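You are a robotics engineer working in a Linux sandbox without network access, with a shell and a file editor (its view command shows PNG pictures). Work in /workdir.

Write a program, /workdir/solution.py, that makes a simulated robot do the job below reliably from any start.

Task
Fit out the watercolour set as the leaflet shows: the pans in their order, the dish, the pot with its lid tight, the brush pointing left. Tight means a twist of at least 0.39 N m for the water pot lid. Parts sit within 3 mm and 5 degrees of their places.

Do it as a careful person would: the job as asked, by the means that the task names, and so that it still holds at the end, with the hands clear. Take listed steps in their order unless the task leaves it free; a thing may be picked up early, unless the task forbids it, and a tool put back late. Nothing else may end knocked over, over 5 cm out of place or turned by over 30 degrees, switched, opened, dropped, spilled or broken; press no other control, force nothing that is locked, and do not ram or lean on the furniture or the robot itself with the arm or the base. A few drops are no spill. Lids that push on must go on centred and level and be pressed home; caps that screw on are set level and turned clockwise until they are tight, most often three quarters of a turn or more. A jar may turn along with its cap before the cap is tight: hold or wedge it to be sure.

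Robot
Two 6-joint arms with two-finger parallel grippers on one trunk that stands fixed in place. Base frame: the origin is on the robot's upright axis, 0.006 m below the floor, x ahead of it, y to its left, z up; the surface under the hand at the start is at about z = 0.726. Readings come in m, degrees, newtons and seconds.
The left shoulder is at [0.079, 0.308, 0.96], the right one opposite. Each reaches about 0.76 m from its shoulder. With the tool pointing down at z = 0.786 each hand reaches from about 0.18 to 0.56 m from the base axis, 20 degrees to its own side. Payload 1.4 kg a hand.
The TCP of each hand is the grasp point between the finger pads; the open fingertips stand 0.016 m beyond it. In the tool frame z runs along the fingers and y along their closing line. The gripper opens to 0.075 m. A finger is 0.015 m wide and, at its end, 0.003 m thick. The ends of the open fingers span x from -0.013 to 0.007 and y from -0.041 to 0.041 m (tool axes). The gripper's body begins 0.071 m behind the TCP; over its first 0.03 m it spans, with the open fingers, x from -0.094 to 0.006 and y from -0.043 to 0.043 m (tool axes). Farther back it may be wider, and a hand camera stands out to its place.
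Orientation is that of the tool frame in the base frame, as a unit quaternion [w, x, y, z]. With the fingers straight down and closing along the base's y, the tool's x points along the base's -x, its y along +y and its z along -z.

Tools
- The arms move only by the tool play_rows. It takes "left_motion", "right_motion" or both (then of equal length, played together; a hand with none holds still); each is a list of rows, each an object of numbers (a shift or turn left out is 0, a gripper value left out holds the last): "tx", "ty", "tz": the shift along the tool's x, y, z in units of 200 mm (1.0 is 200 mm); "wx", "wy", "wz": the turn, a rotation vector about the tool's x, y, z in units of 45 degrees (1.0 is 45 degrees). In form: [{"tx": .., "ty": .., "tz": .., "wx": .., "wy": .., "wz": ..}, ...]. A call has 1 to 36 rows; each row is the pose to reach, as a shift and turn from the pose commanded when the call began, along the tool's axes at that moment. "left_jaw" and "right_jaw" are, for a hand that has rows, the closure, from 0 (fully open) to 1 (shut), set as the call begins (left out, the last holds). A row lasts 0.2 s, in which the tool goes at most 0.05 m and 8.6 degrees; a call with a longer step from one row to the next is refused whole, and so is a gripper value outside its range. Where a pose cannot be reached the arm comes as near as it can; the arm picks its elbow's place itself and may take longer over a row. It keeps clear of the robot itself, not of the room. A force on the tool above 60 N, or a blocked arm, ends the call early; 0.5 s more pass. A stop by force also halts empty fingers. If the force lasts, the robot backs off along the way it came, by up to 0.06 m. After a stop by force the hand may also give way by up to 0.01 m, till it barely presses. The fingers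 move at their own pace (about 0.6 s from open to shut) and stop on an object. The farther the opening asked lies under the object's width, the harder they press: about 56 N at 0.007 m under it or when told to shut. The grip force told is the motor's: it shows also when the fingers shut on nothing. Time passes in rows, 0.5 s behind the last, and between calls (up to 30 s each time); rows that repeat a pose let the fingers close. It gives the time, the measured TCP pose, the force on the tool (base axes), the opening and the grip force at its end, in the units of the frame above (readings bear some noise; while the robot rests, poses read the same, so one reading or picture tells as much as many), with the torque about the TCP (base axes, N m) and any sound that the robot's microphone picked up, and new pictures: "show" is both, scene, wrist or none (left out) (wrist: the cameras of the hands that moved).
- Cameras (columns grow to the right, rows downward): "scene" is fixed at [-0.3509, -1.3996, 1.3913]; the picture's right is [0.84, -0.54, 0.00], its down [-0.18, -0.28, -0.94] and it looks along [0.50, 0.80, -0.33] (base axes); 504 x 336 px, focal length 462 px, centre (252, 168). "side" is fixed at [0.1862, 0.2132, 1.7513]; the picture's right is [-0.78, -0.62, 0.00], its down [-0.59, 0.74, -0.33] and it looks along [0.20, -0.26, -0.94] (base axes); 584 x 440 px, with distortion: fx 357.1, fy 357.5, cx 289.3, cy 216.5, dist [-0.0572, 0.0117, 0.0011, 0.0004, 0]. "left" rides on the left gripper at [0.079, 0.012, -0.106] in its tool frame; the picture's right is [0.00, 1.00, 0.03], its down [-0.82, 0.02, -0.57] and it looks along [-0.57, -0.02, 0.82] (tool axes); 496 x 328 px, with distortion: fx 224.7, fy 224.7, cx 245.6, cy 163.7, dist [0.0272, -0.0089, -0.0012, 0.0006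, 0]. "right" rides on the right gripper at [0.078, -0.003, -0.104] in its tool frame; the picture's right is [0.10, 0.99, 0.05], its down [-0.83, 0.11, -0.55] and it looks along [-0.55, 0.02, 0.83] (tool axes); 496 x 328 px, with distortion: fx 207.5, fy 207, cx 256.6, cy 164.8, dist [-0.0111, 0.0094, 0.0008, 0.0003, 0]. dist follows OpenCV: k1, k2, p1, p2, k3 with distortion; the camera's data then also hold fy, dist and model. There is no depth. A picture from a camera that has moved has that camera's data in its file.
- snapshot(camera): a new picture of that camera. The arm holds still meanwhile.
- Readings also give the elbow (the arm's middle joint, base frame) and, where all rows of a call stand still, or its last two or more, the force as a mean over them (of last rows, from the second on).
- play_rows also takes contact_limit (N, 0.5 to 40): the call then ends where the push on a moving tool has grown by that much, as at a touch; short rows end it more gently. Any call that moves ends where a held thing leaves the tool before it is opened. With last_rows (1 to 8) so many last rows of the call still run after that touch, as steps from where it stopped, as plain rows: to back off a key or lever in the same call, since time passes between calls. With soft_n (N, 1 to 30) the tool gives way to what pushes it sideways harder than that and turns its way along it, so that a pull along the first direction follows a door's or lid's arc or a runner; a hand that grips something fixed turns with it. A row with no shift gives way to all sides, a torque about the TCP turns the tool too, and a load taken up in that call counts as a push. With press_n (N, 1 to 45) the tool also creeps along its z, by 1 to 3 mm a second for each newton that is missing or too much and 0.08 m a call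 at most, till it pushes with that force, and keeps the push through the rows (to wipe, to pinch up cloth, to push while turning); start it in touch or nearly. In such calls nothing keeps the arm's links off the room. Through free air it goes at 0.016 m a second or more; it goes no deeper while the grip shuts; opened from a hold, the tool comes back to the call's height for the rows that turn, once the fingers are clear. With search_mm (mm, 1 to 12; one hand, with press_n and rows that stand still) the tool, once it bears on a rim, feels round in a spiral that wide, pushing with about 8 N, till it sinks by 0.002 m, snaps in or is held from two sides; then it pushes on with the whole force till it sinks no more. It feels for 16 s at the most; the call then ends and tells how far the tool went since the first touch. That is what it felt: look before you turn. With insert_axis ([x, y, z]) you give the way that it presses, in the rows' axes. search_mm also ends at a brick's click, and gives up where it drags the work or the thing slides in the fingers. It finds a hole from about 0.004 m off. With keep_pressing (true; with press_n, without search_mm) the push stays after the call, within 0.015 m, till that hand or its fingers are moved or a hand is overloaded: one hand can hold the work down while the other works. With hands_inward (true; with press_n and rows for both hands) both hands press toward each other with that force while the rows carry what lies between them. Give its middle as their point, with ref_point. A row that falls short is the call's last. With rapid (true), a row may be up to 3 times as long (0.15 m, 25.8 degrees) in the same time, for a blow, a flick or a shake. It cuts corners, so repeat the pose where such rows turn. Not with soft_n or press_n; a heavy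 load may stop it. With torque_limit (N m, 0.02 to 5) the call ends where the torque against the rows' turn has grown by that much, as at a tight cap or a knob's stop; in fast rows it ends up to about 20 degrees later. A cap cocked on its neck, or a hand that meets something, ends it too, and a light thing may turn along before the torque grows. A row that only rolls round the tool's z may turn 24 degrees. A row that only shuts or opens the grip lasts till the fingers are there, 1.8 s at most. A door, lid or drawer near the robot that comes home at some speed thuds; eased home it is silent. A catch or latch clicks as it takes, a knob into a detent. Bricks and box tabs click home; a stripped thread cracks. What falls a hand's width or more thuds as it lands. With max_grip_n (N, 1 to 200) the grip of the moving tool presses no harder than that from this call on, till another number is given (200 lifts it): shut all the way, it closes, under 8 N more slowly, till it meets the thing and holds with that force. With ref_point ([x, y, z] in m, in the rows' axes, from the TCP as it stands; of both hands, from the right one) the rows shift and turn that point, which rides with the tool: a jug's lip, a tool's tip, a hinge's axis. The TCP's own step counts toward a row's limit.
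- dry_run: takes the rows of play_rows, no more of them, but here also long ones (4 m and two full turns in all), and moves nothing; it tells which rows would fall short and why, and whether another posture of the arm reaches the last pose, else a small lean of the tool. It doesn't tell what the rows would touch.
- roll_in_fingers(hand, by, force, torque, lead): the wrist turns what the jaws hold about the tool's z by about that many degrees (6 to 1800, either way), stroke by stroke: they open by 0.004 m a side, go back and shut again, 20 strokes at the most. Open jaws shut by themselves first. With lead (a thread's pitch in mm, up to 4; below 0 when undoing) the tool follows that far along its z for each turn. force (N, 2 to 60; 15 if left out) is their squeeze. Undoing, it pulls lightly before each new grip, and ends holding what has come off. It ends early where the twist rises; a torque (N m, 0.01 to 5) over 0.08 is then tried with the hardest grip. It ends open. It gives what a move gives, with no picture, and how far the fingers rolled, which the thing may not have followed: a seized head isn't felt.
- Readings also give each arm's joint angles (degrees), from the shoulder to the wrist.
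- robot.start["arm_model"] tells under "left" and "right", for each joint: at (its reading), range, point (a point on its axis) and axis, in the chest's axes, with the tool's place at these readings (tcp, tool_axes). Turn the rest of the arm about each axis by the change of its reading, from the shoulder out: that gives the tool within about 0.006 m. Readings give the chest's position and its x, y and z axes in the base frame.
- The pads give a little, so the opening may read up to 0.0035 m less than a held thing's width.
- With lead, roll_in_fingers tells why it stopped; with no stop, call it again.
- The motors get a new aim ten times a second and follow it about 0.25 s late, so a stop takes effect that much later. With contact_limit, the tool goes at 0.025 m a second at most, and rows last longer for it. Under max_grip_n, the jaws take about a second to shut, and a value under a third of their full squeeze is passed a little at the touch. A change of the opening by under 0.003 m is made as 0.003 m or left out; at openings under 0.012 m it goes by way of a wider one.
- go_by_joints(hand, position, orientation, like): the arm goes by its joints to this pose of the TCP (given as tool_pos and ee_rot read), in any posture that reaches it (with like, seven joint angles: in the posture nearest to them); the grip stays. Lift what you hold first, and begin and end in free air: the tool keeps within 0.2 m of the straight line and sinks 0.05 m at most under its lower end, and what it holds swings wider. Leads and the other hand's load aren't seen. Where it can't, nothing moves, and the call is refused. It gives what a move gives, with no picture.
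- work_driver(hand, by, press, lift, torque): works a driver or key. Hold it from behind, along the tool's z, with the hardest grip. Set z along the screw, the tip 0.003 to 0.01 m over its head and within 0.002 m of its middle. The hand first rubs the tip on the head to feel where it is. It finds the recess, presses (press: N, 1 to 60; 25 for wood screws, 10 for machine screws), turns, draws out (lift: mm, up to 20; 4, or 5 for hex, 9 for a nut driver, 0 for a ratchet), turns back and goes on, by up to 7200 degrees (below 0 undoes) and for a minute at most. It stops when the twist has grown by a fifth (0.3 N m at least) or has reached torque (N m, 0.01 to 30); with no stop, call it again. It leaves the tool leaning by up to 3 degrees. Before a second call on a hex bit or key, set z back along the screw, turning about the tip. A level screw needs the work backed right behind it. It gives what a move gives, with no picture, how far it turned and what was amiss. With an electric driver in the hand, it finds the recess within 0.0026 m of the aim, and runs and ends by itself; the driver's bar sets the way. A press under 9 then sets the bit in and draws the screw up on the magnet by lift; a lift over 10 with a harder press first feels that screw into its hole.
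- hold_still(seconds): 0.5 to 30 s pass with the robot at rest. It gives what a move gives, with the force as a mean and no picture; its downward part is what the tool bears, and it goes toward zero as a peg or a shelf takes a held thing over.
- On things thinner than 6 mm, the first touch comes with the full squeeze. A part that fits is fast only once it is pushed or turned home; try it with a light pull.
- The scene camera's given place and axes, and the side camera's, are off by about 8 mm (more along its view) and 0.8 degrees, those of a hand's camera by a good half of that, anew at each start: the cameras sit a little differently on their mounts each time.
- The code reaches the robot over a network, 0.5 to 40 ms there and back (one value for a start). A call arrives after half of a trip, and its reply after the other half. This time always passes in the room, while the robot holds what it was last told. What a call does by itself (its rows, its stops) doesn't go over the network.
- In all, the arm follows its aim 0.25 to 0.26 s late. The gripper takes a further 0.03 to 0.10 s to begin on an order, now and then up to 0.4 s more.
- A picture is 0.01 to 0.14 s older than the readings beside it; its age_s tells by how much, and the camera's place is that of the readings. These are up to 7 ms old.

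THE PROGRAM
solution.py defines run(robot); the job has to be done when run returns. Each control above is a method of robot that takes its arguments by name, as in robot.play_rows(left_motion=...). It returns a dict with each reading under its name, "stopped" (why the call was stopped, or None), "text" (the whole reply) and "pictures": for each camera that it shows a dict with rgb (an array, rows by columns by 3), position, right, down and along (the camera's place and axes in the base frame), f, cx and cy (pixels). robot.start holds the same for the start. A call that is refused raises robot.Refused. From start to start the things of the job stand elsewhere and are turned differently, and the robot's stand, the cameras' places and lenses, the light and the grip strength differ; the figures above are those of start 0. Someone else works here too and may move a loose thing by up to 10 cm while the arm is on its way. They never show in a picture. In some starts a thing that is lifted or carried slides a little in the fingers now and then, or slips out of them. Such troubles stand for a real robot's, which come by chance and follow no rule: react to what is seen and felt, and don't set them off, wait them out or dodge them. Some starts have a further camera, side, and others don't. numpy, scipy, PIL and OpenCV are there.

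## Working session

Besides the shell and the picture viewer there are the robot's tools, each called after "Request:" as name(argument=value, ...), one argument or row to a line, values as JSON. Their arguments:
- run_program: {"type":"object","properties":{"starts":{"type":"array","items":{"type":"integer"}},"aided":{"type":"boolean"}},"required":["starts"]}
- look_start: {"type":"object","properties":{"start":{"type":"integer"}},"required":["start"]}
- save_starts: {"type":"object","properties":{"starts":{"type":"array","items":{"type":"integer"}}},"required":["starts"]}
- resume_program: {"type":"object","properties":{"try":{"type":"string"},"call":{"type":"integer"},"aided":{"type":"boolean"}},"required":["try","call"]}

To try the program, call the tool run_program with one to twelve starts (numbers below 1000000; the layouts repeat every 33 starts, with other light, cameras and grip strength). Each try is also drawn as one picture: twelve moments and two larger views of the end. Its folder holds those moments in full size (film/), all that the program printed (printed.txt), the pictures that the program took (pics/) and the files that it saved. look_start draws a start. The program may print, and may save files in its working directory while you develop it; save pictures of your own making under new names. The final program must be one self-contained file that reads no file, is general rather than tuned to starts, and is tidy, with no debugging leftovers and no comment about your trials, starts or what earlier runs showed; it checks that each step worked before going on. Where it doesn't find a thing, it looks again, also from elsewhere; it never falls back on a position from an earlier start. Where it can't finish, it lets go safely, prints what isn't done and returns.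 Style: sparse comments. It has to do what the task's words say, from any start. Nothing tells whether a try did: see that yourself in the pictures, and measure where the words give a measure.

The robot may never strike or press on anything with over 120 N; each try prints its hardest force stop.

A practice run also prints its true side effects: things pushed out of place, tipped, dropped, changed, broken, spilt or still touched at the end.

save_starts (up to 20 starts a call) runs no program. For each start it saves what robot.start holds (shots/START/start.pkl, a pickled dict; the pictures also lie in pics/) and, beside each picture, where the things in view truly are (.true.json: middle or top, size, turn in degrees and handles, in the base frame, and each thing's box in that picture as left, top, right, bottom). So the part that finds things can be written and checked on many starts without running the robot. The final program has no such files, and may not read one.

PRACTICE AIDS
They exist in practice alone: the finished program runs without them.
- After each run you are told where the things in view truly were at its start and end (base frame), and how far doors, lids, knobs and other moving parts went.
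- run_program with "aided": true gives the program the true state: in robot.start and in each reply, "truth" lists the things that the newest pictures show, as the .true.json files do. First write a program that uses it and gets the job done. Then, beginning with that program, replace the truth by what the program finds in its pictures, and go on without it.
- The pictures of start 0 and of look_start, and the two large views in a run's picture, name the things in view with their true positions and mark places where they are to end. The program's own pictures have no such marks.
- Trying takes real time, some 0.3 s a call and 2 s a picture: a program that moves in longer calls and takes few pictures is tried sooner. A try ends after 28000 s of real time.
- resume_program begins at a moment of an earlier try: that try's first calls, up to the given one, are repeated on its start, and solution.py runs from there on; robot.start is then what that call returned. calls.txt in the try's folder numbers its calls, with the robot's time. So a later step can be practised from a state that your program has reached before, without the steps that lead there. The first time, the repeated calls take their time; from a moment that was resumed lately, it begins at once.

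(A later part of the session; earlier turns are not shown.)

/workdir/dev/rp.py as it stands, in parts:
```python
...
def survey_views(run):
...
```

```bash
cd /workdir/dev && cat src/85_handle.py src/88_lid.py
```

```text
# ---------------------------------------------------------------- taking and putting

SWEEPS = (1, 1.15, 1.35)  # how widely each attempt slides a part into its seat


def within(d, across, height, degrees):
    return norm(d[:2]) < across * MM and abs(d[2]) < height * MM and norm(d[3:]) < degrees * DEG


def across_sight(view, A, B):
    """How far two poses lie apart across the line of sight, where a picture is exact, and along it."""
    sight, d = unit(A[:3, 3] - view.T[:3, 3]), B[:3, 3] - A[:3, 3]
    return norm(np.cross(d, sight)), d @ sight


def way_out(tool):
    """Upward, within the plane between the jaws."""
    return unit(EZ - tool[2, 1] * tool[:3, 1])


class Handler(Planner):
    def set_holder(self, T):
        self.holder = T
        for part in self.parts:
            if part.home is not None:
                part.T = T @ part.home

    def follow_holder(self, view):
        free = view.free.copy()
        for part in self.parts:
            if part.T is not None and part.home is None and self.on_holder(part.T[:3, 3]) > -0.02:
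                blank(view, apply(part.T, part.points(self.k)))
        fit = closest(self.fit_holder(view, reach) for reach in (0, 8 * MM))
        if fit.support < 0.8:
            fit = closest([fit, self.fit_holder(view, 18 * MM, np.arange(-6, 7, 2) * DEG)])
        view.free = free
        note('holder', fit.support, fit.least, fit.count, gap_between(self.holder, fit.T) / U)
        if fit.support < 0.55 or fit.count < 30:
            raise Trouble("the holder isn't where it was")
        self.set_holder(fit.T)

    def tilted(self, view, part, shape, fit):
        """The best fit with the tilt set free. A held part can only turn about the closing line."""
        fits = [fit_pose(view, shape, fit.T, spread(part.give, part.play), reaches=(5, 4, 3, 2, 1.5))]
        if fit.support < 0.78:
            tilts = np.vstack([ring((0, 0, 0), a, ANY, n)[:, :3] for a, n in ((15, 6), (30, 10))]) * (part.play > 1)
            if self.holding(part):
                tilts = np.outer((-30, -20, -10, 10, 20, 30), view.tool[:3, 1] @ part.T[:3, :3])
            fits += [fit_pose(view, shape, part.T @ turn(tilt * DEG), spread(part.give, part.play / 2), 0.01, plane=view.T)
                     for tilt in tilts]
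        return closest([fit] + [f for f in fits if f.support > 0.7 and f.least > 0.5
                                and unit(apply(inv(f.T), view.T[:3, 3]))[2] > 0.15])

    def match(self, view, part, edges_of, search):
        def shape(eye):
            model = edges_of(eye, self.k)
            P = apply(part.T, model[:, :3])
            return model[(self.on_holder(P) < 0) | (apply(inv(self.holder), P)[:, 2] > 2.5 * MM)]

        held = self.holding(part)
        turns = np.array([0, -3, 3, -6, 6]) * DEG if part.period and search > 5 * MM else (0,)
        searches = [(0, view.T), (search, view.T)] + [(search, np.eye(4))] * (not held)
        fit = closest(fit_pose(view, shape, part.T, spread(part.give, part.play * EZ + 0.03), reach, turns, plane=plane)
                      for reach, plane in searches)
        loose = fit if part is self.brush and not held else self.tilted(view, part, shape, fit)
        note(part.name, fit.support, fit.least, fit.count, gap_between(part.T, fit.T) / U, 'loose', loose.closeness - fit.closeness, slope(inv(fit.T) @ loose.T) / DEG)
        return loose if slope(inv(fit.T) @ loose.T) > 3 * DEG and loose.closeness > fit.closeness + 0.16 else fit

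    def follow(self, view, part, search, trust=1.0):
        """Bring the part's pose up to date. A change along the line of sight counts only as far as it is trusted."""
        fit = Fit(part.T)
        for shape in part.shapes():
            if fit.support < 0.75:
                fit = max(fit, self.match(view, part, shape, search), key=lambda f: f.support + f.least + 0.1 * (f is fit))
        if fit.support < 0.55 or fit.count < 20 or fit.least < 0.35 and part is not self.brush:
            note('UNSEEN', part.name)
            raise Trouble("the %s isn't where it was" % part.name)
        across, along = across_sight(view, part.T, fit.T)
        if slope(inv(fit.T) @ part.T) > 2.5 * DEG:
            part.T = fit.T
        elif trust or across > 0.7 * MM:
            most = across + trust * abs(along)
            part.T = shift(unit(part.T[:3, 3] - view.T[:3, 3]) * (np.clip(along, -most, most) - along)) @ fit.T

    def watch(self, hand, part, search=5 * MM, trust=0.3):
        """Look at the part. A held one that can't be made out counts as unmoved while the fingers feel it."""
        view = hand.look()
        if part not in hand.carried:
            self.follow(view, part, search, trust)
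        elif hand.gap < 6 * MM:
            raise Trouble("the %s slipped out" % part.name)
        else:
            part.T = view.tool @ hand.carried[part]
            with contextlib.suppress(Trouble):
                self.follow(view, part, search, trust)
            hand.carried[part] = inv(view.tool) @ part.T
        return view

    def take(self, part):
        """Pick the part up. Returns the spot to stand it on if it can't go straight home."""
        for _ in range(3):
            hand, grip, tool, spot = self.plan(part)
            planned, hold = part.T, inv(part.T) @ tool
            self.park(self.other(hand))
            self.travel(hand, hand.raised(tool, 0.05 + part.bite * MM), OPEN)
            self.watch(hand, part, 18 * MM, 1.0)
            if within(gap_between(planned, part.T), 8, 8, 5):
                break
        self.close_on(hand, part, hold, grip)
        hand.step(EZ * 0.026, 4 * MM)
        self.watch(hand, part, 8 * MM)
        return spot

    def close_on(self, hand, part, hold, grip, from_above=True):
        def goal(above):
            return hand.raised(shift(way_out(part.T @ hold) * above * MM) @ part.T @ hold, 0)

        for above, height in [(part.bite + 10, 4)] * from_above + [(0, 1.3)]:
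            # With the jaws one over the other, a run-up would bring the lower one against the part.
            go = hand.move if above or abs(goal(0)[2, 1]) < 0.35 else hand.creep
            for _ in range(5):
                go(goal(above), opening=grip.opening)
                with contextlib.suppress(Trouble):
                    self.watch(hand, part)
                d = gap_between(hand.T, goal(above))
                note('reach', above, d / U)
                if within(d, 2.5, height, 2):
                    break
            if not within(d, 6, 4, 6):
                raise Trouble("the %s is out of reach" % part.name)
        self.on_rests &= part is not self.brush
        hand.set_jaw(0, 5, max_grip_n=part.squeeze)
        note('gap', hand.gap * 1000, grip.width * 1000)
        if abs(hand.gap - grip.width + 1.5 * MM) > 3.5 * MM:
            raise Trouble("the fingers missed the %s" % part.name)
        hand.carried[part], part.home, part.taken_from = part.clamped(inv(hand.T) @ part.T), None, part.T

    def let_go(self, hand, part):
        part.T = hand.T @ hand.carried[part]
        hand.carried.clear()
        hand.set_jaw(hand.gap + 7 * MM, 4)
        hand.step(way_out(hand.T) * (part.bite + 10) * MM, 4 * MM)
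        hand.step(EZ * 0.025, 0.01)
        boxes = self.boxes(part)
        hand.set_jaw(next((gap for gap in (OPEN, 0.055) if clearance(apply(hand.T, hand.body(gap)), boxes) > 4 * MM), hand.gap))

    def as_held(self, hand, part):
        return Grip(inv(hand.carried[part]), hand.gap, 0, 3 * MM)

    def stand(self, hand, part, spot=None):
        """Stand the part on the spot, or on another if the hand can't reach that one as it holds the part."""
        held = self.as_held(hand, part)
        if spot is None or self.easiest(hand, part, held, spot)[0] > 5:
            holds, costs = self.ways_home(part)
            found = (self.stopover(part, [(hand, held)] + after)[1] for after in ([holds[costs.argmin()]], []))
            spot = next((T for T in found if T is not None), None)
            if spot is None:
                raise Trouble("there is no room to put the %s down" % part.name)
        tool = self.easiest(hand, part, held, spot)[1]
        spot = tool @ hand.carried[part]
        self.travel(hand, hand.raised(tool, 0.012))
        self.watch(hand, part, 8 * MM)
        tool = spot @ inv(hand.carried[part])
        hand.move(shift(0, 0, 6 * MM) @ tool)
        hand.creep(shift(0, 0, -MM) @ tool)
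        self.let_go(hand, part)
        part.T = levelled(part.T)

    def insert(self, hand, part):
        """Dip one edge of the part into its seat, slide that edge to the wall, and stand the part upright there."""
        k, sunk = self.k, part.sunk(self.k)
        cost, tool = self.easiest(hand, part, self.as_held(hand, part), self.target(part), 1)
        if cost == np.inf:
            return False
        S = inv(self.target(part)) @ tool @ hand.carried[part]

        def goal(entry, above, push=0.0, share=0.0):
            way, tilt = entry
            edge = part.low_edge(way, k)
            return (self.holder @ part.seat(k, above) @ edge @ pose(rot(tilt * share), way * push * MM) @ inv(edge) @ S
                    @ inv(hand.carried[part]))

        def place(way=np.zeros(3)):
            """Where the foot, or its edge on that side, is as seen from the mouth of the seat."""
            edge = part.low_edge(way, k)
            return (inv(self.holder @ part.seat(k, 0) @ edge) @ hand.T @ hand.carried[part] @ inv(S) @ edge)[:3, 3]

        def look():
            self.follow_holder(self.watch(hand, part, trust=0))
            foot = shift(0, 0, -part.height * k); note('AT', gap_between(part.seat(k, 0) @ foot, inv(self.holder) @ part.T @ inv(S) @ foot) / U, 'F', hand.reply[hand.name + '_contact_force'])

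        def attempt(entry, wide):
            hover, *path = [(above * MM, push * wide, share) for above, push, share in part.path]
            for _ in range(5):
                hand.move(goal(entry, *hover))
                look()
                if within(gap_between(hand.T, goal(entry, *hover)), 1.3, 1.2, 1.2):
                    break
            note('TRY', part.name, entry[0], 'off', gap_between(goal(entry, *hover), hand.T)[:3] @ self.holder[:3, :3] / MM)
            for stage in path:
                hand.creep(goal(entry, *stage))
                note('stage', gap_between(goal(entry, stage[0], 0, stage[2]), hand.T)[:3] @ self.holder[:3, :3] / MM, place(entry[0])[2] * 1000)
                if place(entry[0])[2] > min(stage[0] + 6.5 * MM, 2 * MM):
                    return False
            for _ in range(5):
                before = place()[2]
                hand.creep(goal(entry, max(before - 4 * MM, -sunk - 0.7 * MM), part.push))
                note('sink', before * 1000, place()[2] * 1000)
                if not MM - sunk < place()[2] < before - MM:
                    break
            with contextlib.suppress(Trouble):
                look()
                return place()[2] < 2.2 * MM - 0.85 * sunk and abs(place()[0]) < part.leeway * MM

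        boxes, entries = self.boxes(part), part.entries((inv(self.target(part)) @ tool @ hand.mount)[:3, 3])
        back = (inv(self.holder) @ self.holder_at_first @ part.seat(k) - part.seat(k))[:3, 3]
        efforts = [self.effort(hand, goal(entry, 0, 0, 1), hand.gap, boxes, 1) - entry[0] @ back / 0.03 for entry in entries]
        entries = [entries[i] for i in np.argsort(efforts) if efforts[i] <= min(efforts) + 4]
        note('entry', entries[0][0], cost, np.array(efforts))
        self.travel(hand, hand.raised(goal(entries[0], 0, 0, 1), 0.024))
        for n, wide in enumerate(SWEEPS):
            entry = entries[(n + part.failures) % len(entries)]
            self.follow_holder(self.watch(hand, part, 8 * MM))
            at_rest = self.holder
            done = attempt(entry, wide)
            self.set_holder(at_rest)
            note('DONE', done)
            if done:
                return True
            hand.step(EZ * 0.026, 3 * MM)
        return False

    def check_seat(self, view, part):
        """Note where the part lies at its seat, and whether that is home."""
        part.T, part.home = self.holder @ part.seat(self.k), None
        self.follow_holder(view)
        part.T = seat = self.holder @ part.seat(self.k)
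        self.follow(view, part, 8 * MM)
        if part in self.pans:
            if not part.check(view, part.T, self.k):
                raise Trouble("the %s isn't in its pocket" % part.name)
            part.unlike = min(part.unlike, paint_costs([tint_of(view, part.T, self.k)])[:, 0], key=min)
        across, along = across_sight(view, seat, part.T)
        turned = min(norm(rotvec(inv(seat @ S) @ part.T) * (part.play > 1)) for S in part.turns())
        note('HOME', part.name, across * 1000, along * 1000, turned / DEG, gap_between(part.seat(self.k), inv(self.holder) @ part.T)[:3] * 1000)
        if across < 1.7 * MM and abs(along) < 0.028 * norm(seat[:3, 3] - view.T[:3, 3]) and turned < 4 * DEG:
            part.home = inv(self.holder) @ part.T

    def put(self, hand, part):
        if not self.insert(hand, part):
            self.stand(hand, part)
            raise Trouble("the %s doesn't go in" % part.name)
        self.let_go(hand, part)
        self.check_seat(hand.look(), part)
# ---------------------------------------------------------------- screwing the lid on

RUN_DOWN = 560 * DEG
TWIST, LEAST_TWIST = 0.9, 0.6  # N m as read, which includes the wrist's friction
STROKE = 50 * DEG
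STAND_BY = 0.07


class Closer(Handler):
    def spin(self, hand, T, angle):
        """Turn the hand about the z axis of frame T."""
        start, n = hand.true(hand.command), int(np.ceil(abs(angle) / (7 * DEG) + 1e-6))
        axis = shift(start[:3, 3] - hand.T[:3, 3]) @ T
        rows = [hand.chain.nearest(hand.read(axis @ turn(EZ * angle * (i + 1) / n) @ inv(axis) @ start)) for i in range(n)]
        hand.play(rows + rows[-1:])

    def best_stroke(self):
        """Hand, grip, first tool pose and angle of a long clockwise stroke on the lid, from whose end it can be lifted."""
        boxes, best, step = self.boxes(self.jar), (np.inf,), 15 * DEG
        for hand, grip in itertools.product(self.hands, self.jar.grips(self.k)):
            tools = [self.jar.T @ turn(-EZ * step * i) @ grip.T for i in range(24)] * 2
            cost = [self.effort(hand, tool, grip.opening, boxes, 0.5) for tool in tools[:24]] * 2
            for first, n in itertools.product(range(24), range(2, 11)):
                total = max(cost[first:first + n + 1]) + 10 / n + (np.pi - slope(grip.T)) / (15 * DEG)
                if total < best[0]:
                    total += self.effort(hand, shift(0, 0, 0.025) @ tools[first + n], grip.opening, boxes, 0) / 2
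                    best = min(best, (total, hand, grip, tools[first], n * step), key=lambda b: b[0])
        if best[0] == np.inf:
            raise Trouble("no way to turn the lid")
        note('stroke', best[0], best[1].name, 180 - slope(best[2].T) / DEG, best[4] / DEG)
        return best[1:]

    def screw_down(self):
        """Run the lid down on the seated pot, which turns along once the lid is snug, and lift both by the lid."""
        jar = self.jar
        hand, grip, tool, stroke = self.best_stroke()
        hold = inv(jar.T) @ tool
        self.park(self.other(hand))
        self.travel(hand, hand.raised(tool, 0.04), OPEN)
        self.watch(hand, jar, 18 * MM, 1.0)
        for i in range(min(int(np.ceil(RUN_DOWN / stroke)), 6)):
            if i:
                hand.carried.clear()
                hand.set_jaw(grip.opening + 6 * MM)
                self.spin(hand, jar.T, stroke)
                self.watch(hand, jar, 8 * MM)
            self.close_on(hand, jar, hold, grip, not i)
            hand.step(-EZ * 3.5 * MM, MM)
            self.spin(hand, hand.T @ hand.carried[jar], -stroke)
            st('stroke', hand)
        hand.step(EZ * 0.02, 2 * MM)
        hand.step(EZ * 0.018, 4 * MM)
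        view = self.watch(hand, jar, 8 * MM)
        self.follow_holder(view)
        left = fit_pose(view, lambda eye: pot_shape(eye, self.k), self.holder @ self.pot.seat(self.k), spread(3, 1), 4 * MM)
        note('left behind', left.support)
        if left.support > 0.7:
            self.parts[9:10], self.pot.T, self.lid.T, self.lid.home = [self.pot, self.lid], left.T, jar.T, None
            hand.carried[self.lid] = hand.carried.pop(jar)
            raise Trouble("the lid hasn't caught the thread")

    def clasp(self, T, back=0.0):
        """The helping hand at the foot of the closed pot. It comes along T's x and from below, clear of the other hand."""
        return T @ pose(rot(-EY * 113 * DEG) @ DOWN, -44 * self.k * EZ) @ shift(0, 0, -7 * MM - back)

    def meeting(self, hand):
        """A low pose for the closed pot at which both hands have room, and the pose of the hand that holds it there."""
        helper, grip, boxes = self.other(hand), inv(hand.carried[self.jar]), self.boxes(self.jar)
        best = (np.inf,)
        for z, x, y in itertools.product(np.arange(0.18, 0.3, 0.02), np.arange(0.28, 0.53, 0.05), np.arange(0.25, -0.2, -0.05)):
            p = np.array([x, y * hand.side, self.table + z])
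            cost, T = 12 * z, pose(rot(EZ * helper.bearing(p)) @ rot(EY * 25 * DEG), p)
            for back in (STAND_BY, STAND_BY / 2, 0):
                low = shift(0, 0, -0.012) @ self.clasp(T, back)
                cost += self.effort(helper, low, OPEN, boxes, 0) if cost < best[0] else 0
            for away in np.array([0, -20, 20, -40, 40, -60, 60, -80, 80]) * DEG:
                total, middle = cost + away ** 2, T @ turn(EZ * (away - heading(grip)))
                for a in (-STROKE / 2, STROKE / 2):
                    total += self.effort(hand, middle @ turn(EZ * a) @ grip, hand.gap, boxes, 0) if total < best[0] else 0
                best = min(best, (total, T, middle @ grip), key=lambda b: b[0])
        if best[0] == np.inf:
            raise Trouble("no room for both hands at the pot")
        note('meeting', best[0], best[1][:3, 3] * 1000, heading(inv(best[1]) @ best[2]) / DEG)
        return best[1:]

    def clasp_pot(self, helper, T):
        """Guide the helping hand round the pot by its own camera."""
        foot = shift(0, 0, -JAR_Z * self.k) @ turn(EX * np.pi)

        def seen(search):
            view = helper.look()
            fit = fit_pose(view, lambda eye: foot_shape(eye, self.k), T @ foot, spread(10, np.array([1.5, 1.5, 0.03])),
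                           search, reaches=(5, 4, 3, 2, 1.5), plane=view.T)
            note('foot', fit.support, fit.count, gap_between(T @ foot, fit.T) / U)
            if fit.support < 0.5:
                raise Trouble("the helping hand doesn't see the pot")
            return fit.T @ inv(foot)

        T = seen(0.03)
        for back, close in ((0.03, 3), (0, 1.8)):
            for _ in range(4):
                helper.move(self.clasp(T, back))
                T = seen(8 * MM)
                note('clasp', gap_between(helper.T, self.clasp(T, back)) / U)
                if within(gap_between(helper.T, self.clasp(T, back)), close, 2.5, 2):
                    break

    def twist(self, hand, helper):
        """One stroke, in small steps, with the pot held fast. Tells whether the lid came tight."""
        helper.set_jaw(0, 5, max_grip_n=200)
        st('clasped %.1f' % (helper.gap * 1000), hand)
        if abs(helper.gap - 2 * POT_R * self.k + 1.5 * MM) > 3.5 * MM:
            raise Trouble("the helping hand missed the pot")
        turned, twists = 0, [0]
        while turned < STROKE:
            step = (5 if twists[-1] < 0.3 else 2.5) * DEG
            self.spin(hand, hand.T @ hand.carried[self.jar], -step)
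            st('twist', hand)
            turned += step
            twists.append(np.dot(hand.reply[hand.name + "_ft_torque"], (hand.reading @ hand.carried[self.jar])[:3, 2]))
            # Weak pads slip on a tight lid before the full twist is reached.
            if twists[-1] > TWIST or np.sum(np.array(twists) > LEAST_TWIST) > 12:
                return True
        return False

    def tighten(self, hand):
        """One hand holds the pot from the side while the other turns the lid."""
        helper = self.other(hand)
        T, tool = self.meeting(hand)
        self.park(helper)
        self.travel(hand, tool)
        self.travel(helper, self.clasp(T, STAND_BY), OPEN)
        stand_by = helper.T
        try:
            self.clasp_pot(helper, T)
            for back in [STROKE / 2] + [STROKE] * 14:
                self.spin(hand, hand.T @ hand.carried[self.jar], back)
                self.tight = self.twist(hand, helper)
                if self.tight:
                    break
                helper.set_jaw(helper.gap + 0.016, 4)
        finally:
            helper.set_jaw(OPEN, 5)
            helper.step(gap_between(helper.T, stand_by)[:3])
            self.park(helper)
        self.watch(hand, self.jar, 8 * MM)
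```

```bash
cd /workdir/dev && cat src/90_job.py; cat at.py; for s in 2 3 6; do ls ../runs/023_start$s | tr '\n' ' '; echo; tail -3 ../runs/023_start$s/notes.txt | cut -c1-200; tail -2 ../runs/023_start$s/calls.txt | cut -c1-200; tail -3 ../runs/023_start$s/printed.txt | cut -c1-200; done
```

```text
# ---------------------------------------------------------------- the job

PATIENCE = 8  # mishaps with one part before it is given up


class Job(Closer):
    def find_holder_again(self):
        near = self.nearest_hand(self.holder[:3, 3])
        for (distance, roll), hand in itertools.product(((0.26, 0), (0.33, -40), (0.33, 40)), (near, self.other(near))):
            for view in self.tour(hand, [hand.aimed(self.holder[:3, 3], distance, roll)]):
                if (fit := self.spot_holder(view)) is not None:
                    return self.set_holder(fit.T)
        raise Trouble("the holder wasn't found again")

    def inspect(self, part):
        """See whether the part sits in its place, from more than one side if need be."""
        seat = self.holder @ part.seat(self.k)
        hand, seen = self.nearest_hand(seat[:3, 3]), None
        for view in self.tour(hand, [hand.aimed(seat[:3, 3], 0.19, roll, 5) for roll in (0, -45, 45)]):
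            with contextlib.suppress(Trouble):
                self.check_seat(view, part)
                seen = part.T
                if part.home is not None and (part not in self.pans or part.unlike[self.pans.index(part)] < 0.12):
                    break
        if seen is None:
            raise Trouble("the %s isn't at its place" % part.name)
        part.T = seen

    def back_off(self, hand):
        """Lift the hand out of the work, with what it still holds."""
        hand.play([hand.command] * 7)
        for part, hold in hand.carried.items():
            part.T = hand.T @ hold
        if hand.gap < 6 * MM:
            hand.carried.clear()
        if not hand.carried:
            hand.set_jaw(hand.gap + 7 * MM)
        if hand.T[2, 3] < self.table + 0.11:
            hand.step(EZ * 0.035, 4 * MM)

    def recover(self, part):
        """After a mishap: get clear, and see anew where the holder and the part are."""
        for hand in self.hands:
            self.back_off(hand)
        at_seat = part.T is not None and norm(gap_between(part.T, self.target(part))[:2]) < 0.015
        self.find_holder_again()
        if hand := self.holding(part):
            return self.watch(hand, part, 12 * MM) if part.failures % 2 else self.stand(hand, part)
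        if at_seat:
            with contextlib.suppress(Trouble):
                return self.inspect(part)
        self.search([part])

    def in_the_way(self, part):
        """Another part that lies on this one's seat."""
        middle = part.box(self.target(part), self.k)[0][:3, 3]
        points = np.vstack([middle, middle + 0.8 * (apply(self.target(part), part.points(self.k)) - middle)])
        loose = (other for other in self.parts if other is not part and other.home is None and other.T is not None)
        return next((other for other in loose if clearance(points, [other.box(other.T, self.k)]) < 0), None)

    def advance(self, part):
        """Bring the part one stage nearer to being fitted."""
        loose, spot = part is self.jar and not self.tight, None
        if part.T is None:
            self.search([part])
        if loose and part.home is not None:
            self.screw_down()
        elif not self.holding(part):
            spot = self.take(part)
        if loose:
            self.tighten(self.holding(part))
        if spot is None and not self.in_the_way(part):
            self.put(self.holding(part), part)
        else:
            self.stand(self.holding(part), part, spot)

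    def undone(self):
        if self.lid in self.parts and self.lid.home is not None:
            self.parts[9:11], self.jar.T, self.jar.home = [self.jar], self.lid.T, self.lid.home
        return [part for part in self.parts if part.home is None or part is self.jar and not self.tight]

    def next_part(self):
        """What a hand holds, or else the first part that is still to do. A pan that gives trouble waits for the other pans."""
        todo = [part for part in self.undone() if part.failures < PATIENCE and (part is not self.lid or self.pot.home is not None)]
        first = min(todo, key=lambda part: part.failures // 3 if part in self.pans else np.inf, default=None)
        before = [part for part in todo if self.holding(part)] + [part for part in todo if part is self.in_the_way(first)]
        return next(iter(before), first)

    def give_up(self, part):
        if hand := self.holding(part):
            for spot in (None, part.taken_from):
                with contextlib.suppress(Trouble):
                    return self.stand(hand, part, spot)
            self.let_go(hand, part)

    def work(self):
        upset = None
        for _ in range(120):
            part = upset if upset in self.parts else self.next_part()
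            if part is None:
                break
            try:
                self.recover(part) if upset else self.advance(part)
                upset = None
            except Trouble as trouble:
                note('TROUBLE', trouble)
                part.failures += 1
                part.failed_holds.append(part.last_hold)
                upset = part if part.failures <= PATIENCE else None
            if part.failures >= PATIENCE and not upset:
                self.give_up(part)

    def survey(self):
        views = self.calibrate()
        self.read_leaflet(views)
        with contextlib.suppress(Trouble):
            self.search(self.parts, views)

    def review(self):
        self.find_holder_again()
        for part in self.parts:
            if part.home is not None:
                with contextlib.suppress(Trouble):
                    self.inspect(part)
        self.sort_colours()

    def sort_colours(self):
        """Pans that were taken for one another trade their places on the map, and are to be fitted anew."""
        cost, seen = np.array([pan.unlike for pan in self.pans]).T, [(pan.T, pan.unlike) for pan in self.pans]
        note('colours', np.diag(cost))
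        for i, j in zip(*linear_sum_assignment(cost - 0.05 * np.eye(len(cost)))):
            if i != j:
                (self.pans[i].T, self.pans[i].unlike), self.pans[i].home, self.pans[i].failures = seen[j], None, 0

    def withdraw(self, hand):
        for part in list(hand.carried):
            self.give_up(part)
        self.park(hand)


def run(robot):
    job = Job(robot)
    try:
        job.survey()
        for _ in range(3):
            if job.next_part() is not None:
                job.work()
                note('REVIEW')
                job.review()
    except (Trouble, robot.Refused) as trouble:
        print("Stopped early:", trouble)
    for hand in job.hands:
        with contextlib.suppress(Trouble, robot.Refused):
            job.withdraw(hand)
    undone = [part.name + " (lid not tight)" * (part is job.jar and not job.tight) for part in job.undone()]
    print("Not done: " + ", ".join(undone) if undone else "The set is fitted out.")
# at.py RUN [all]: entry attempts
import re,sys,glob,numpy as np
tot={}
for d in sorted(glob.glob('/workdir/runs/%s*/notes.txt'%sys.argv[1])):
    cur=None; pl=''
    for l in open(d):
        w=l.split()
        if len(w)<2: continue
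        if w[1]=='plan': pl=re.search(r'(left|right) pitch (\S+) width (\S+)',l); pl='%s p%s w%s'%(pl[1][0],pl[2][:4],pl[3][:2])
        if w[1]=='TRY': name=l.split('TRY ')[1].split(' [')[0]; e=np.array(re.findall(r'\[(.*?)\]',l)[0].split(),float); cur='s%s %s %s %s (%.1f,%.1f)'%(d.split('/')[3][9:],w[0],name[:4],pl,e[0],e[1])
        if w[1]=='stage': a=np.array(re.findall(r'\[(.*?)\]',l)[0].split(),float); cur+=' |%.0f %.0f z%.1f'%(a[0],a[1],float(w[-1]))
        if w[1]=='sink': cur+=' >%.1f'%float(w[-1])
        if w[1]=='DONE':
            t=tot.setdefault(name.split()[-1],[0,0]); t[1]+=1; t[0]+=w[2]=='True'
            if w[2]!='True' or len(sys.argv)>2: print(cur.replace('.0,',',').replace('.0)',')'),w[2][0])
print(tot)
calls.txt film film.png pics printed.txt solution.py 
169 191.8 s play_rows
170 191.8 s snapshot
calls.txt film film.png pics printed.txt solution.py 
148 183.9 s play_rows
149 184.0 s snapshot
calls.txt film film.png pics printed.txt solution.py 
119 164.2 s play_rows
120 164.2 s snapshottail: cannot open '../runs/023_start2/notes.txt' for reading: No such file or directory
tail: cannot open '../runs/023_start3/notes.txt' for reading: No such file or directory
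tail: cannot open '../runs/023_start6/notes.txt' for reading: No such file or directory
```

```bash
cd /workdir/dev && cat src/50_detect.py src/20_kin.py; cat rp.py; tail -n 5 ../runs/022_start10/calls.txt; ls ../runs/023_start2/pics | wc -l;  ls ../runs/023_start3/pics | wc -l;  ls ../runs/023_start6/pics | wc -l; ls ../runs/022_start10/pics | wc -l
```

```text
# ---------------------------------------------------------------- finding things

TABLE_X, TABLE_Y = np.arange(0.05, 0.9, 6 * MM), np.arange(-0.7, 0.7, 6 * MM)


def redness(image):
    return np.log((image[..., 0] + 8) / (image[..., 1] + 8))


def refine_holder(view, T, k, shape):
    """Pull the outline onto the picture from far off, then try the inner edges both ways round."""
    def outline(eye):
        model = holder_shape(eye, k)
        model = model[(model[:, 12] == 21) | (model[:, 12] == 20) & ~model[:, 9:12].any(1)]
        model[:, 9:12] = (0.55, -1.0, 0.0)
        return model

    loose = spread(30, 5)
    T = fit_pose(view, outline, T, loose / 4, reaches=(14, 10, 7, 5)).T
    fits = [fit_pose(view, shape, T @ turn(EZ * a), loose, 8 * MM, reaches=(4, 3, 3, 2, 1.5)) for a in (0, np.pi)]
    return max(fits, key=lambda fit: fit.support)


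def whole_holder(fit, seats=(8, 9)):
    """The empty round seats have to agree, or the fit could be a pocket off."""
    if fit.support < 0.68 or fit.count < 150:
        return False
    model, _, error, trust = fit.data
    return all(np.sum((model[:, 12] == seat) & (np.abs(error) < 0.9) & (trust > 0.3)) >= 12 for seat in seats)


def find_slabs(evidence, z, half, least=0.22):
    """Poses of a rectangle that covers the evidence, one for each direction, the best first."""
    cell = TABLE_X[1] - TABLE_X[0]
    n = int(norm(half) / cell) + 6
    X, Y = np.meshgrid(*[np.arange(-n, n + 1) * cell] * 2)
    found = []
    for a in np.arange(-90, 90, 4) * DEG:
        out = np.maximum(np.abs(X * np.cos(a) + Y * np.sin(a)) - half[0], np.abs(Y * np.cos(a) - X * np.sin(a)) - half[1])
        kernel = (out < 0) - 1.0 * ((out > 8 * MM) & (out < 32 * MM))
        score = cv2.filter2D(evidence.astype(np.float32), -1, kernel.astype(np.float32), borderType=cv2.BORDER_CONSTANT)
        i, j = np.unravel_index(score.argmax(), score.shape)
        found.append((score[i, j] / np.abs(kernel).sum(), pose(rot(EZ * a), (TABLE_X[j], TABLE_Y[i], z))))
    return [T for score, T in sorted(found, key=lambda f: -f[0]) if score > least]


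def find_holder(view, z, k, shape, seats):
    image, valid = view.plan(shift(0, 0, z), TABLE_X, TABLE_Y)
    if valid.sum() < 500:
        return None
    red, light = redness(image), image.mean(2)
    pale = np.median(red[valid & (light >= np.percentile(light[valid], 92))])
    brown = np.clip((red - np.clip(pale, -0.05, 0.12) - 0.11) / 0.08, -1, 1) * valid
    fits = (refine_holder(view, T, k, shape) for T in find_slabs(brown, z, np.array([HOLDER_X, HOLDER_Y]) * k)[:3])
    return next((fit for fit in fits if whole_holder(fit, seats)), None)


def find_board(views, z, k):
    """It is warmer and lighter than the table around it."""
    votes, count = 0, 0
    for view in views:
        image, valid = view.plan(shift(0, 0, z), TABLE_X, TABLE_Y)
        warm = (redness(image) + 0.4 * np.log(image[..., 0] + 8)) * valid
        around = cv2.blur(warm, (15, 15)) / (cv2.blur(valid * 1.0, (15, 15)) + 1e-6)
        votes, count = votes + valid * np.tanh((warm - around) / 0.1), count + valid
    return next(iter(find_slabs(votes / (count + 1), z, np.array([BOARD_X, BOARD_Y]) * k, 0.1)), None)


def board_rays(view, board, k):
    """A few lines of sight (camera axes) that graze the board's edges, each with its edge sample."""
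    fit = fit_pose(view, lambda eye: board_shape(eye, k), board, np.r_[[6 * MM] * 3, [0.6 * DEG] * 3],
                   reaches=(12, 8, 5, 3, 2))
    if fit.count < 15:
        return []
    model, target, error, trust = fit.data
    out = []
    for inward in (EX, -EX, EY, -EY):
        good = np.flatnonzero((model[:, 6:9] @ inward > 0.5) & (np.abs(error) < 0.6) & (trust > 0.6))
        for i in good[[1, -2]] if len(good) > 9 else ():
            out.append((view.rays(target[i]) @ view.T[:3, :3], model[i, :3] / k, model[i, 3:6]))
    return out


def spots(view, model, plane, xs, ys, yaws, least, count):
    """The best places of a flat edge model in the picture laid onto a plane."""
    image, valid = view.plan(plane, xs, ys)
    change, cell = model[0, 9:12], xs[1] - xs[0]
    grey = cv2.GaussianBlur(image @ change.astype(np.float32), (0, 0), 0.7)
    level = cv2.blur(image.mean(2), (7, 7)) + 30
    gx, gy = [cv2.Sobel(grey, cv2.CV_32F, *d) / 8 / level * valid for d in ((1, 0), (0, 1))]
    size = np.sqrt(gx * gx + gy * gy + 0.012 ** 2)
    pad = int(norm(model[:, :2]).max() / cell) + 2
    maps = [np.pad(cv2.dilate(np.maximum((gx * float(np.cos(a)) + gy * float(np.sin(a))) / size, 0) ** 4, None), pad)
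            for a in np.arange(24) * 15 * DEG]
    scores = np.zeros((len(yaws),) + grey.shape, np.float32)
    for score, yaw in zip(scores, yaws):
        R = rot(EZ * yaw)
        for row in model[::max(1, len(model) // 32)]:
            x, y = np.rint(R[:2] @ row[:3] / cell).astype(int) + pad
            normal = R @ row[6:9] * np.sign(row[9:12] @ change)
            score += maps[round(np.arctan2(normal[1], normal[0]) / (15 * DEG)) % 24][y:y + len(ys), x:x + len(xs)]
    best = scores.max(0) / len(model[::max(1, len(model) // 32)])
    peaks = np.argwhere((best >= cv2.dilate(best, np.ones((15, 15)))) & (best > least))
    return [plane @ pose(rot(EZ * yaws[scores[:, i, j].argmax()]), (xs[j], ys[i], 0))
            for i, j in sorted(peaks, key=lambda p: -best[tuple(p)])[:count]]


def colours_at(view, T, points):
    uv = view.project(apply(T, points[:, :3]))
    return view.sample(uv)[view.sees(uv) | (view.sees(uv).sum() < 9)]


def looks_like_pan(view, T, k):
    paint = colours_at(view, T, rectangle((0, 0, 0), 6, 13, ANY, 3) * k)
    rim = colours_at(view, T, rectangle((0, 0, 0), PAN_X - 0.5, PAN_Y - 0.5, ANY, 3) * k).min(1)
    return paint.std(0).mean() < 0.05 * view.white and np.percentile(rim, 65) > 0.5 * view.white


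def looks_like_dish(view, T, k):
    glaze = colours_at(view, T, np.vstack([ring((0, 0, 0), r, ANY, 16) for r in (6, 15, 24)]) * k)
    return np.percentile(glaze.min(1), 15) > 0.4 * view.white and np.median(glaze.min(1) / glaze.max(1)) > 0.74


def looks_like_pot(view, T, k):
    red, green, blue = np.median(colours_at(view, T, np.vstack([ring((0, 0, z), 10, ANY, 16) for z in (0, -20)]) * k), 0)
    return min(green, blue) > 1.25 * red + 4 and 0.65 < (blue + 3) / (green + 3) < 1.5


def looks_like_lid(view, T, k):
    top = colours_at(view, T, np.vstack([ring((0, 0, 0), r, ANY, 16) for r in (6, 15)]) * k)
    return top.std(0).mean() < 0.05 * view.white and np.ptp(top.mean(0)) < 0.3 * top.mean() + 6


def looks_like_brush(view, T, k):
    handle, hair = [colours_at(view, T, line(a * EX, b * EX, EY, ANY, 1.5) * k) for a, b in ((-28, 80), (-84, -68))]
    hair = np.median(hair, 0)
    return np.percentile(redness(handle), 20) > max(0.25, redness(hair)) and hair.mean() < 0.55 * view.white


PAINTS = {"yellow": (1.0, 0.92, 0.38), "orange": (0.98, 0.62, 0.3), "red": (0.88, 0.22, 0.24),
          "purple": (0.6, 0.28, 0.74), "blue": (0.22, 0.4, 0.82), "green": (0.3, 0.7, 0.35),
          "brown": (0.58, 0.34, 0.23), "black": (0.25, 0.25, 0.25)}


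def paint_costs(tints):
    """How unlike each paint (rows) each of the tints (columns) is. A tint is a colour divided by white."""
    def features(c):
        chroma = c - c.mean(1, keepdims=True)
        return np.hstack([chroma / (norm(chroma)[:, None] + 0.1), c])
    return norm(features(np.array(list(PAINTS.values())))[:, None] - features(np.array(tints))) ** 2


def tint_of(view, T, k):
    paint = np.median(colours_at(view, T, rectangle((0, 0, 0), 6, 13, ANY, 3) * k), 0)
    return paint / view.hand.white


def sightings(view, part, ground, k, possible):
    """Fits of all that looks like this part, standing on ground of about that height."""
    middle = view.on_plane((view.c[0], 0.4 * view.h), ground + max(part.height, 12) * k)
    span = np.arange(-180, 181) * np.clip(norm(middle - view.T[:3, 3]) / 200, 0.8 * MM, 1.6 * MM)
    flat = part.outline(EZ, k)
    yaws = np.arange(0, part.period, 3.5 / max(part.half)) if part.period else [0.0]
    found = []
    for T in spots(view, flat[flat[:, 12] == 0], shift(middle), span, span, yaws, 0.45, part.tries):
        if not possible(view, T[:3, 3]):
            continue
        fits = [fit_pose(view, lambda eye: part.outline(eye, k), start, spread(8, np.array([7, 7, 10])), max(part.half) * k / 4)
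                for start in part.guesses(view, T, k)]
        fit = max(fits, key=lambda fit: fit.count)
        whole = min(len(flat), len(part.outline(apply(inv(fit.T), view.T[:3, 3]), k)))
        if fit.count > 0.62 * whole and fit.support > 0.72 and fit.least > part.plain and part.check(view, fit.T, k):
            found.append(fit)
    return found


def read_panel(view, sheet):
    """The tints of the eight pans in the leaflet's view from above, left to right, if the picture shows it."""
    xs, ys = np.arange(-0.3, 0.42, 2.5 * MM), np.arange(-0.03, 0.3, 2.5 * MM)
    for k in (0.36 * MM, 0.33 * MM, 0.39 * MM):
        frame = scaled(rectangle((0, 0, 0), HOLDER_X, HOLDER_Y, DARKER, 9, 0, 6), k)
        for T in spots(view, frame, sheet, xs, ys, np.array([-4, 0, 4]) * DEG, 0.55, 4):
            fit = fit_pose(view, lambda eye: frame, T, np.r_[[20 * MM] * 3, [8 * DEG] * 3], reaches=(5, 3, 2, 1.5))
            pans = np.array([pocket_middle(i) for i in range(8)])
            uv = view.project(apply(fit.T, np.vstack([pans, [(*DISH_SEAT, 0), (*POT_SEAT, 0), (0, 0, 0)]]) * k))
            light = view.sample(uv).mean(1)
            if fit.count > 0.8 * len(frame) and view.sees(uv).all() and light[8] > 1.6 * max(light[9:]):
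                return np.mean([colours_at(view, fit.T, (pans + y * EY) * k) for y in (-8, 0, 8)], 0) / light[8]
    return None
# ---------------------------------------------------------------- kinematics

DOWN = np.diag([-1.0, 1.0, -1.0])


class Chain:
    """Base yaw, three parallel pitch joints, wrist yaw and wrist roll."""

    def __init__(self, model, chest):
        self.used = [i for i, a in enumerate(model["axis"]) if norm(a) > 0.5]
        pick = lambda key: np.array(model[key], float)[self.used]
        self.at, self.limits = pick("at") * DEG, pick("range") * DEG
        self.points, self.axes = apply(chest, pick("point")), unit(pick("axis") @ chest[:3, :3].T)
        self.tool = chest @ pose(squared(model["tool_axes"]).T, model["tcp"])
        square = self.at.copy()
        square[4] = self.limits[4].mean()
        self.tool, self.points, self.axes = self.walk(square)
        self.at = square
        a, p = self.axes, self.points
        self.wrist = p[4] + a[4] * np.dot(p[5] - p[4], a[4])
        self.wrist_in_tool = apply(inv(self.tool), self.wrist)
        self.outward = np.cross(a[1], EZ)
        self.base = p[0]

    def walk(self, q):
        T, points, axes = np.eye(4), [], []
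        for p, a, d in zip(self.points, self.axes, q - self.at):
            points.append(apply(T, p))
            axes.append(T[:3, :3] @ a)
            R = rot(a * d)
            T = T @ pose(R, p - R @ p)
        return T @ self.tool, np.array(points), np.array(axes)

    def solve(self, T):
        """Joint angles for the pose, and the room (radians) to the nearest limit; below 0 it is out of reach."""
        a, p = self.axes, self.points
        wrist = apply(T, self.wrist_in_tool) - p[0]
        yaw = wrap(np.arctan2(wrist[1], wrist[0]) - np.arctan2(self.outward[1], self.outward[0]))
        back = rot(-yaw * EZ)
        frame = np.column_stack([self.outward, a[1], EZ])
        flat = lambda v: complex(v @ frame[:, 0], -v @ EZ)
        R = back @ T[:3, :3] @ self.tool[:3, :3].T
        v = R @ a[5]
        d5 = np.arcsin(np.clip(v @ a[1], -1, 1)) * np.sign(np.cross(a[4], a[5]) @ a[1])
        pitch = np.angle(flat(v) / flat(a[5]))
        rest = rot(-a[4] * d5) @ rot(-a[1] * pitch) @ R @ a[4]
        d6 = np.arctan2(np.cross(a[4], rest) @ a[5], a[4] @ rest)
        goal = flat(back @ wrist + p[0] - p[1]) - flat(self.wrist - p[3]) * np.exp(1j * pitch)
        upper, fore = flat(p[2] - p[1]), flat(p[3] - p[2])
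        stretch = (abs(goal) ** 2 - abs(upper) ** 2 - abs(fore) ** 2) / (2 * abs(upper) * abs(fore))
        bend = np.arccos(np.clip(stretch, -1, 0.995))
        d3 = bend - np.angle(fore / upper)
        d2 = np.angle(goal / (upper + fore * np.exp(1j * d3)))
        q = self.at + np.array([yaw * np.sign(a[0][2]), d2, d3, pitch - d2 - d3, d5, d6])
        q[[0, 3, 5]] = wrap(q[[0, 3, 5]])
        room = min(np.min(q - self.limits[:, 0]), np.min(self.limits[:, 1] - q))
        return q, min(room, 1.5 * (0.99 - stretch))

    def nearest(self, T, more=0):
        """The pose with the joints turned on by more, as far as they go."""
        return self.walk(np.clip(self.solve(T)[0] + more, *self.limits.T))[0]
# replay the survey of a run from its pics:  rp.py RUN
from m import *
import m, time, resource, os
def survey_views(run):
    d=rundir(run); s=int(run.split('start')[1]); out=[]
    if os.path.exists(d+'/log.pkl'):
        st,L=recs(run)
        for r in L[:120]: out.append((r['hand'],dict(st['pictures'][r['hand']],rgb=cv2.imdecode(r['png'],1)),r['reading'],r['gap']))
        return st,out
    st=load(s); last=None
    for f in sorted(glob.glob(d+'/pics/*.png')):
        h=f.split('_')[-1][:-4]
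        if h not in('left','right') or '/000_' in f: continue
        p=json.load(open(f[:-3]+'json')); p['rgb']=cv2.imread(f)[...,::-1].copy()
        M=inv(readT(st,h))@View(st['pictures'][h]).T; rd=View(p).T@inv(M)
        if out and out[-1][0]==h and norm(out[-1][2][:3,3]-rd[:3,3])<0.01: out.pop()
        out.append((h,p,rd,0.075))
    return st,out
def replay_job(run):
    st,S=survey_views(run)
    class R: start=st
    b=Job(R); it=iter(S)
    def tour(hand,poses):
        for T in poses:
            if T is None: continue
            h,p,rd,g=next(it); assert h==hand.name
            v=View(p); v.hand,v.reading,v.gap=hand,rd,g; v.eye,v.grazing,v.found=None,[],{}
            yield hand.locate(v)
    b.tour=tour; b.n=len(S)
    return b
if __name__=='__main__':
    m.note=lambda *a: print(*a)
    b=replay_job(sys.argv[1]); print(b.n); t=time.time()
    mem=lambda tag: print(tag,round(time.time()-t),resource.getrusage(0).ru_maxrss//1024)
    V=b.calibrate(); mem('cal'); print(b.k,b.holder[:3,3],b.board[:3,3],heading(b.board)/DEG)
    b.read_leaflet(V); mem('leaf')
    print([p.name for p in b.assign(V,b.parts)]); mem('assign')
203 216.7 s play_rows
204 216.7 s snapshot
205 217.6 s play_rows
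206 220.2 s play_rows
207 220.3 s snapshot
158
142
118
188
```

```bash
cd /workdir/dev && cat > t.py <<'E'
from rp import *
for r in ('023_start2','023_start3','023_start6','022_start10'):
    st,S=survey_views(r); print(r,len(S),''.join(s[0][0] for s in S))
E
python3 t.py; grep -h "real time" ../runs/023*/notes.txt; ls -l --time-style=full-iso ../runs/023_start6/pics | awk '{print $7,$9}' | sed -n '2p;10p;60p;117p'; ls -l --time-style=full-iso ../runs/023_start{2,3,6,7}/calls.txt | awk '{print $7,$9}'
```

```text
023_start2 40 llllllrrrrrrrrrrrrrrrrrrrrllllllllllllll
023_start3 40 llllllrrrrrrrrrrrrrrrrrrrrllllllllllllll
023_start6 40 llllllrrrrrrrrrrrrrrrrrrrrllllllllllllll
022_start10 40 llllllrrrrrrrrrrrrrrrrrrrrllllllllllllll
#346 real time 3.05e+03 cpu 178
#397 real time 3.99e+03 cpu 257
#743 real time 5.36e+03 cpu 354
#334 real time 2.95e+03 cpu 176
#631 real time 4.48e+03 cpu 271
#348 real time 3e+03 cpu 177
#380 real time 3.81e+03 cpu 213
#342 real time 3.15e+03 cpu 164
#386 real time 3.43e+03 cpu 179
00:00:00.000000000 000_left.json
00:00:00.000000000 004_left.json
00:00:00.000000000 069_right.json
00:00:00.000000000 141_left.png
00:00:00.000000000 ../runs/023_start2/calls.txt
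00:00:00.000000000 ../runs/023_start3/calls.txt
00:00:00.000000000 ../runs/023_start6/calls.txt
00:00:00.000000000 ../runs/023_start7/calls.txt
```

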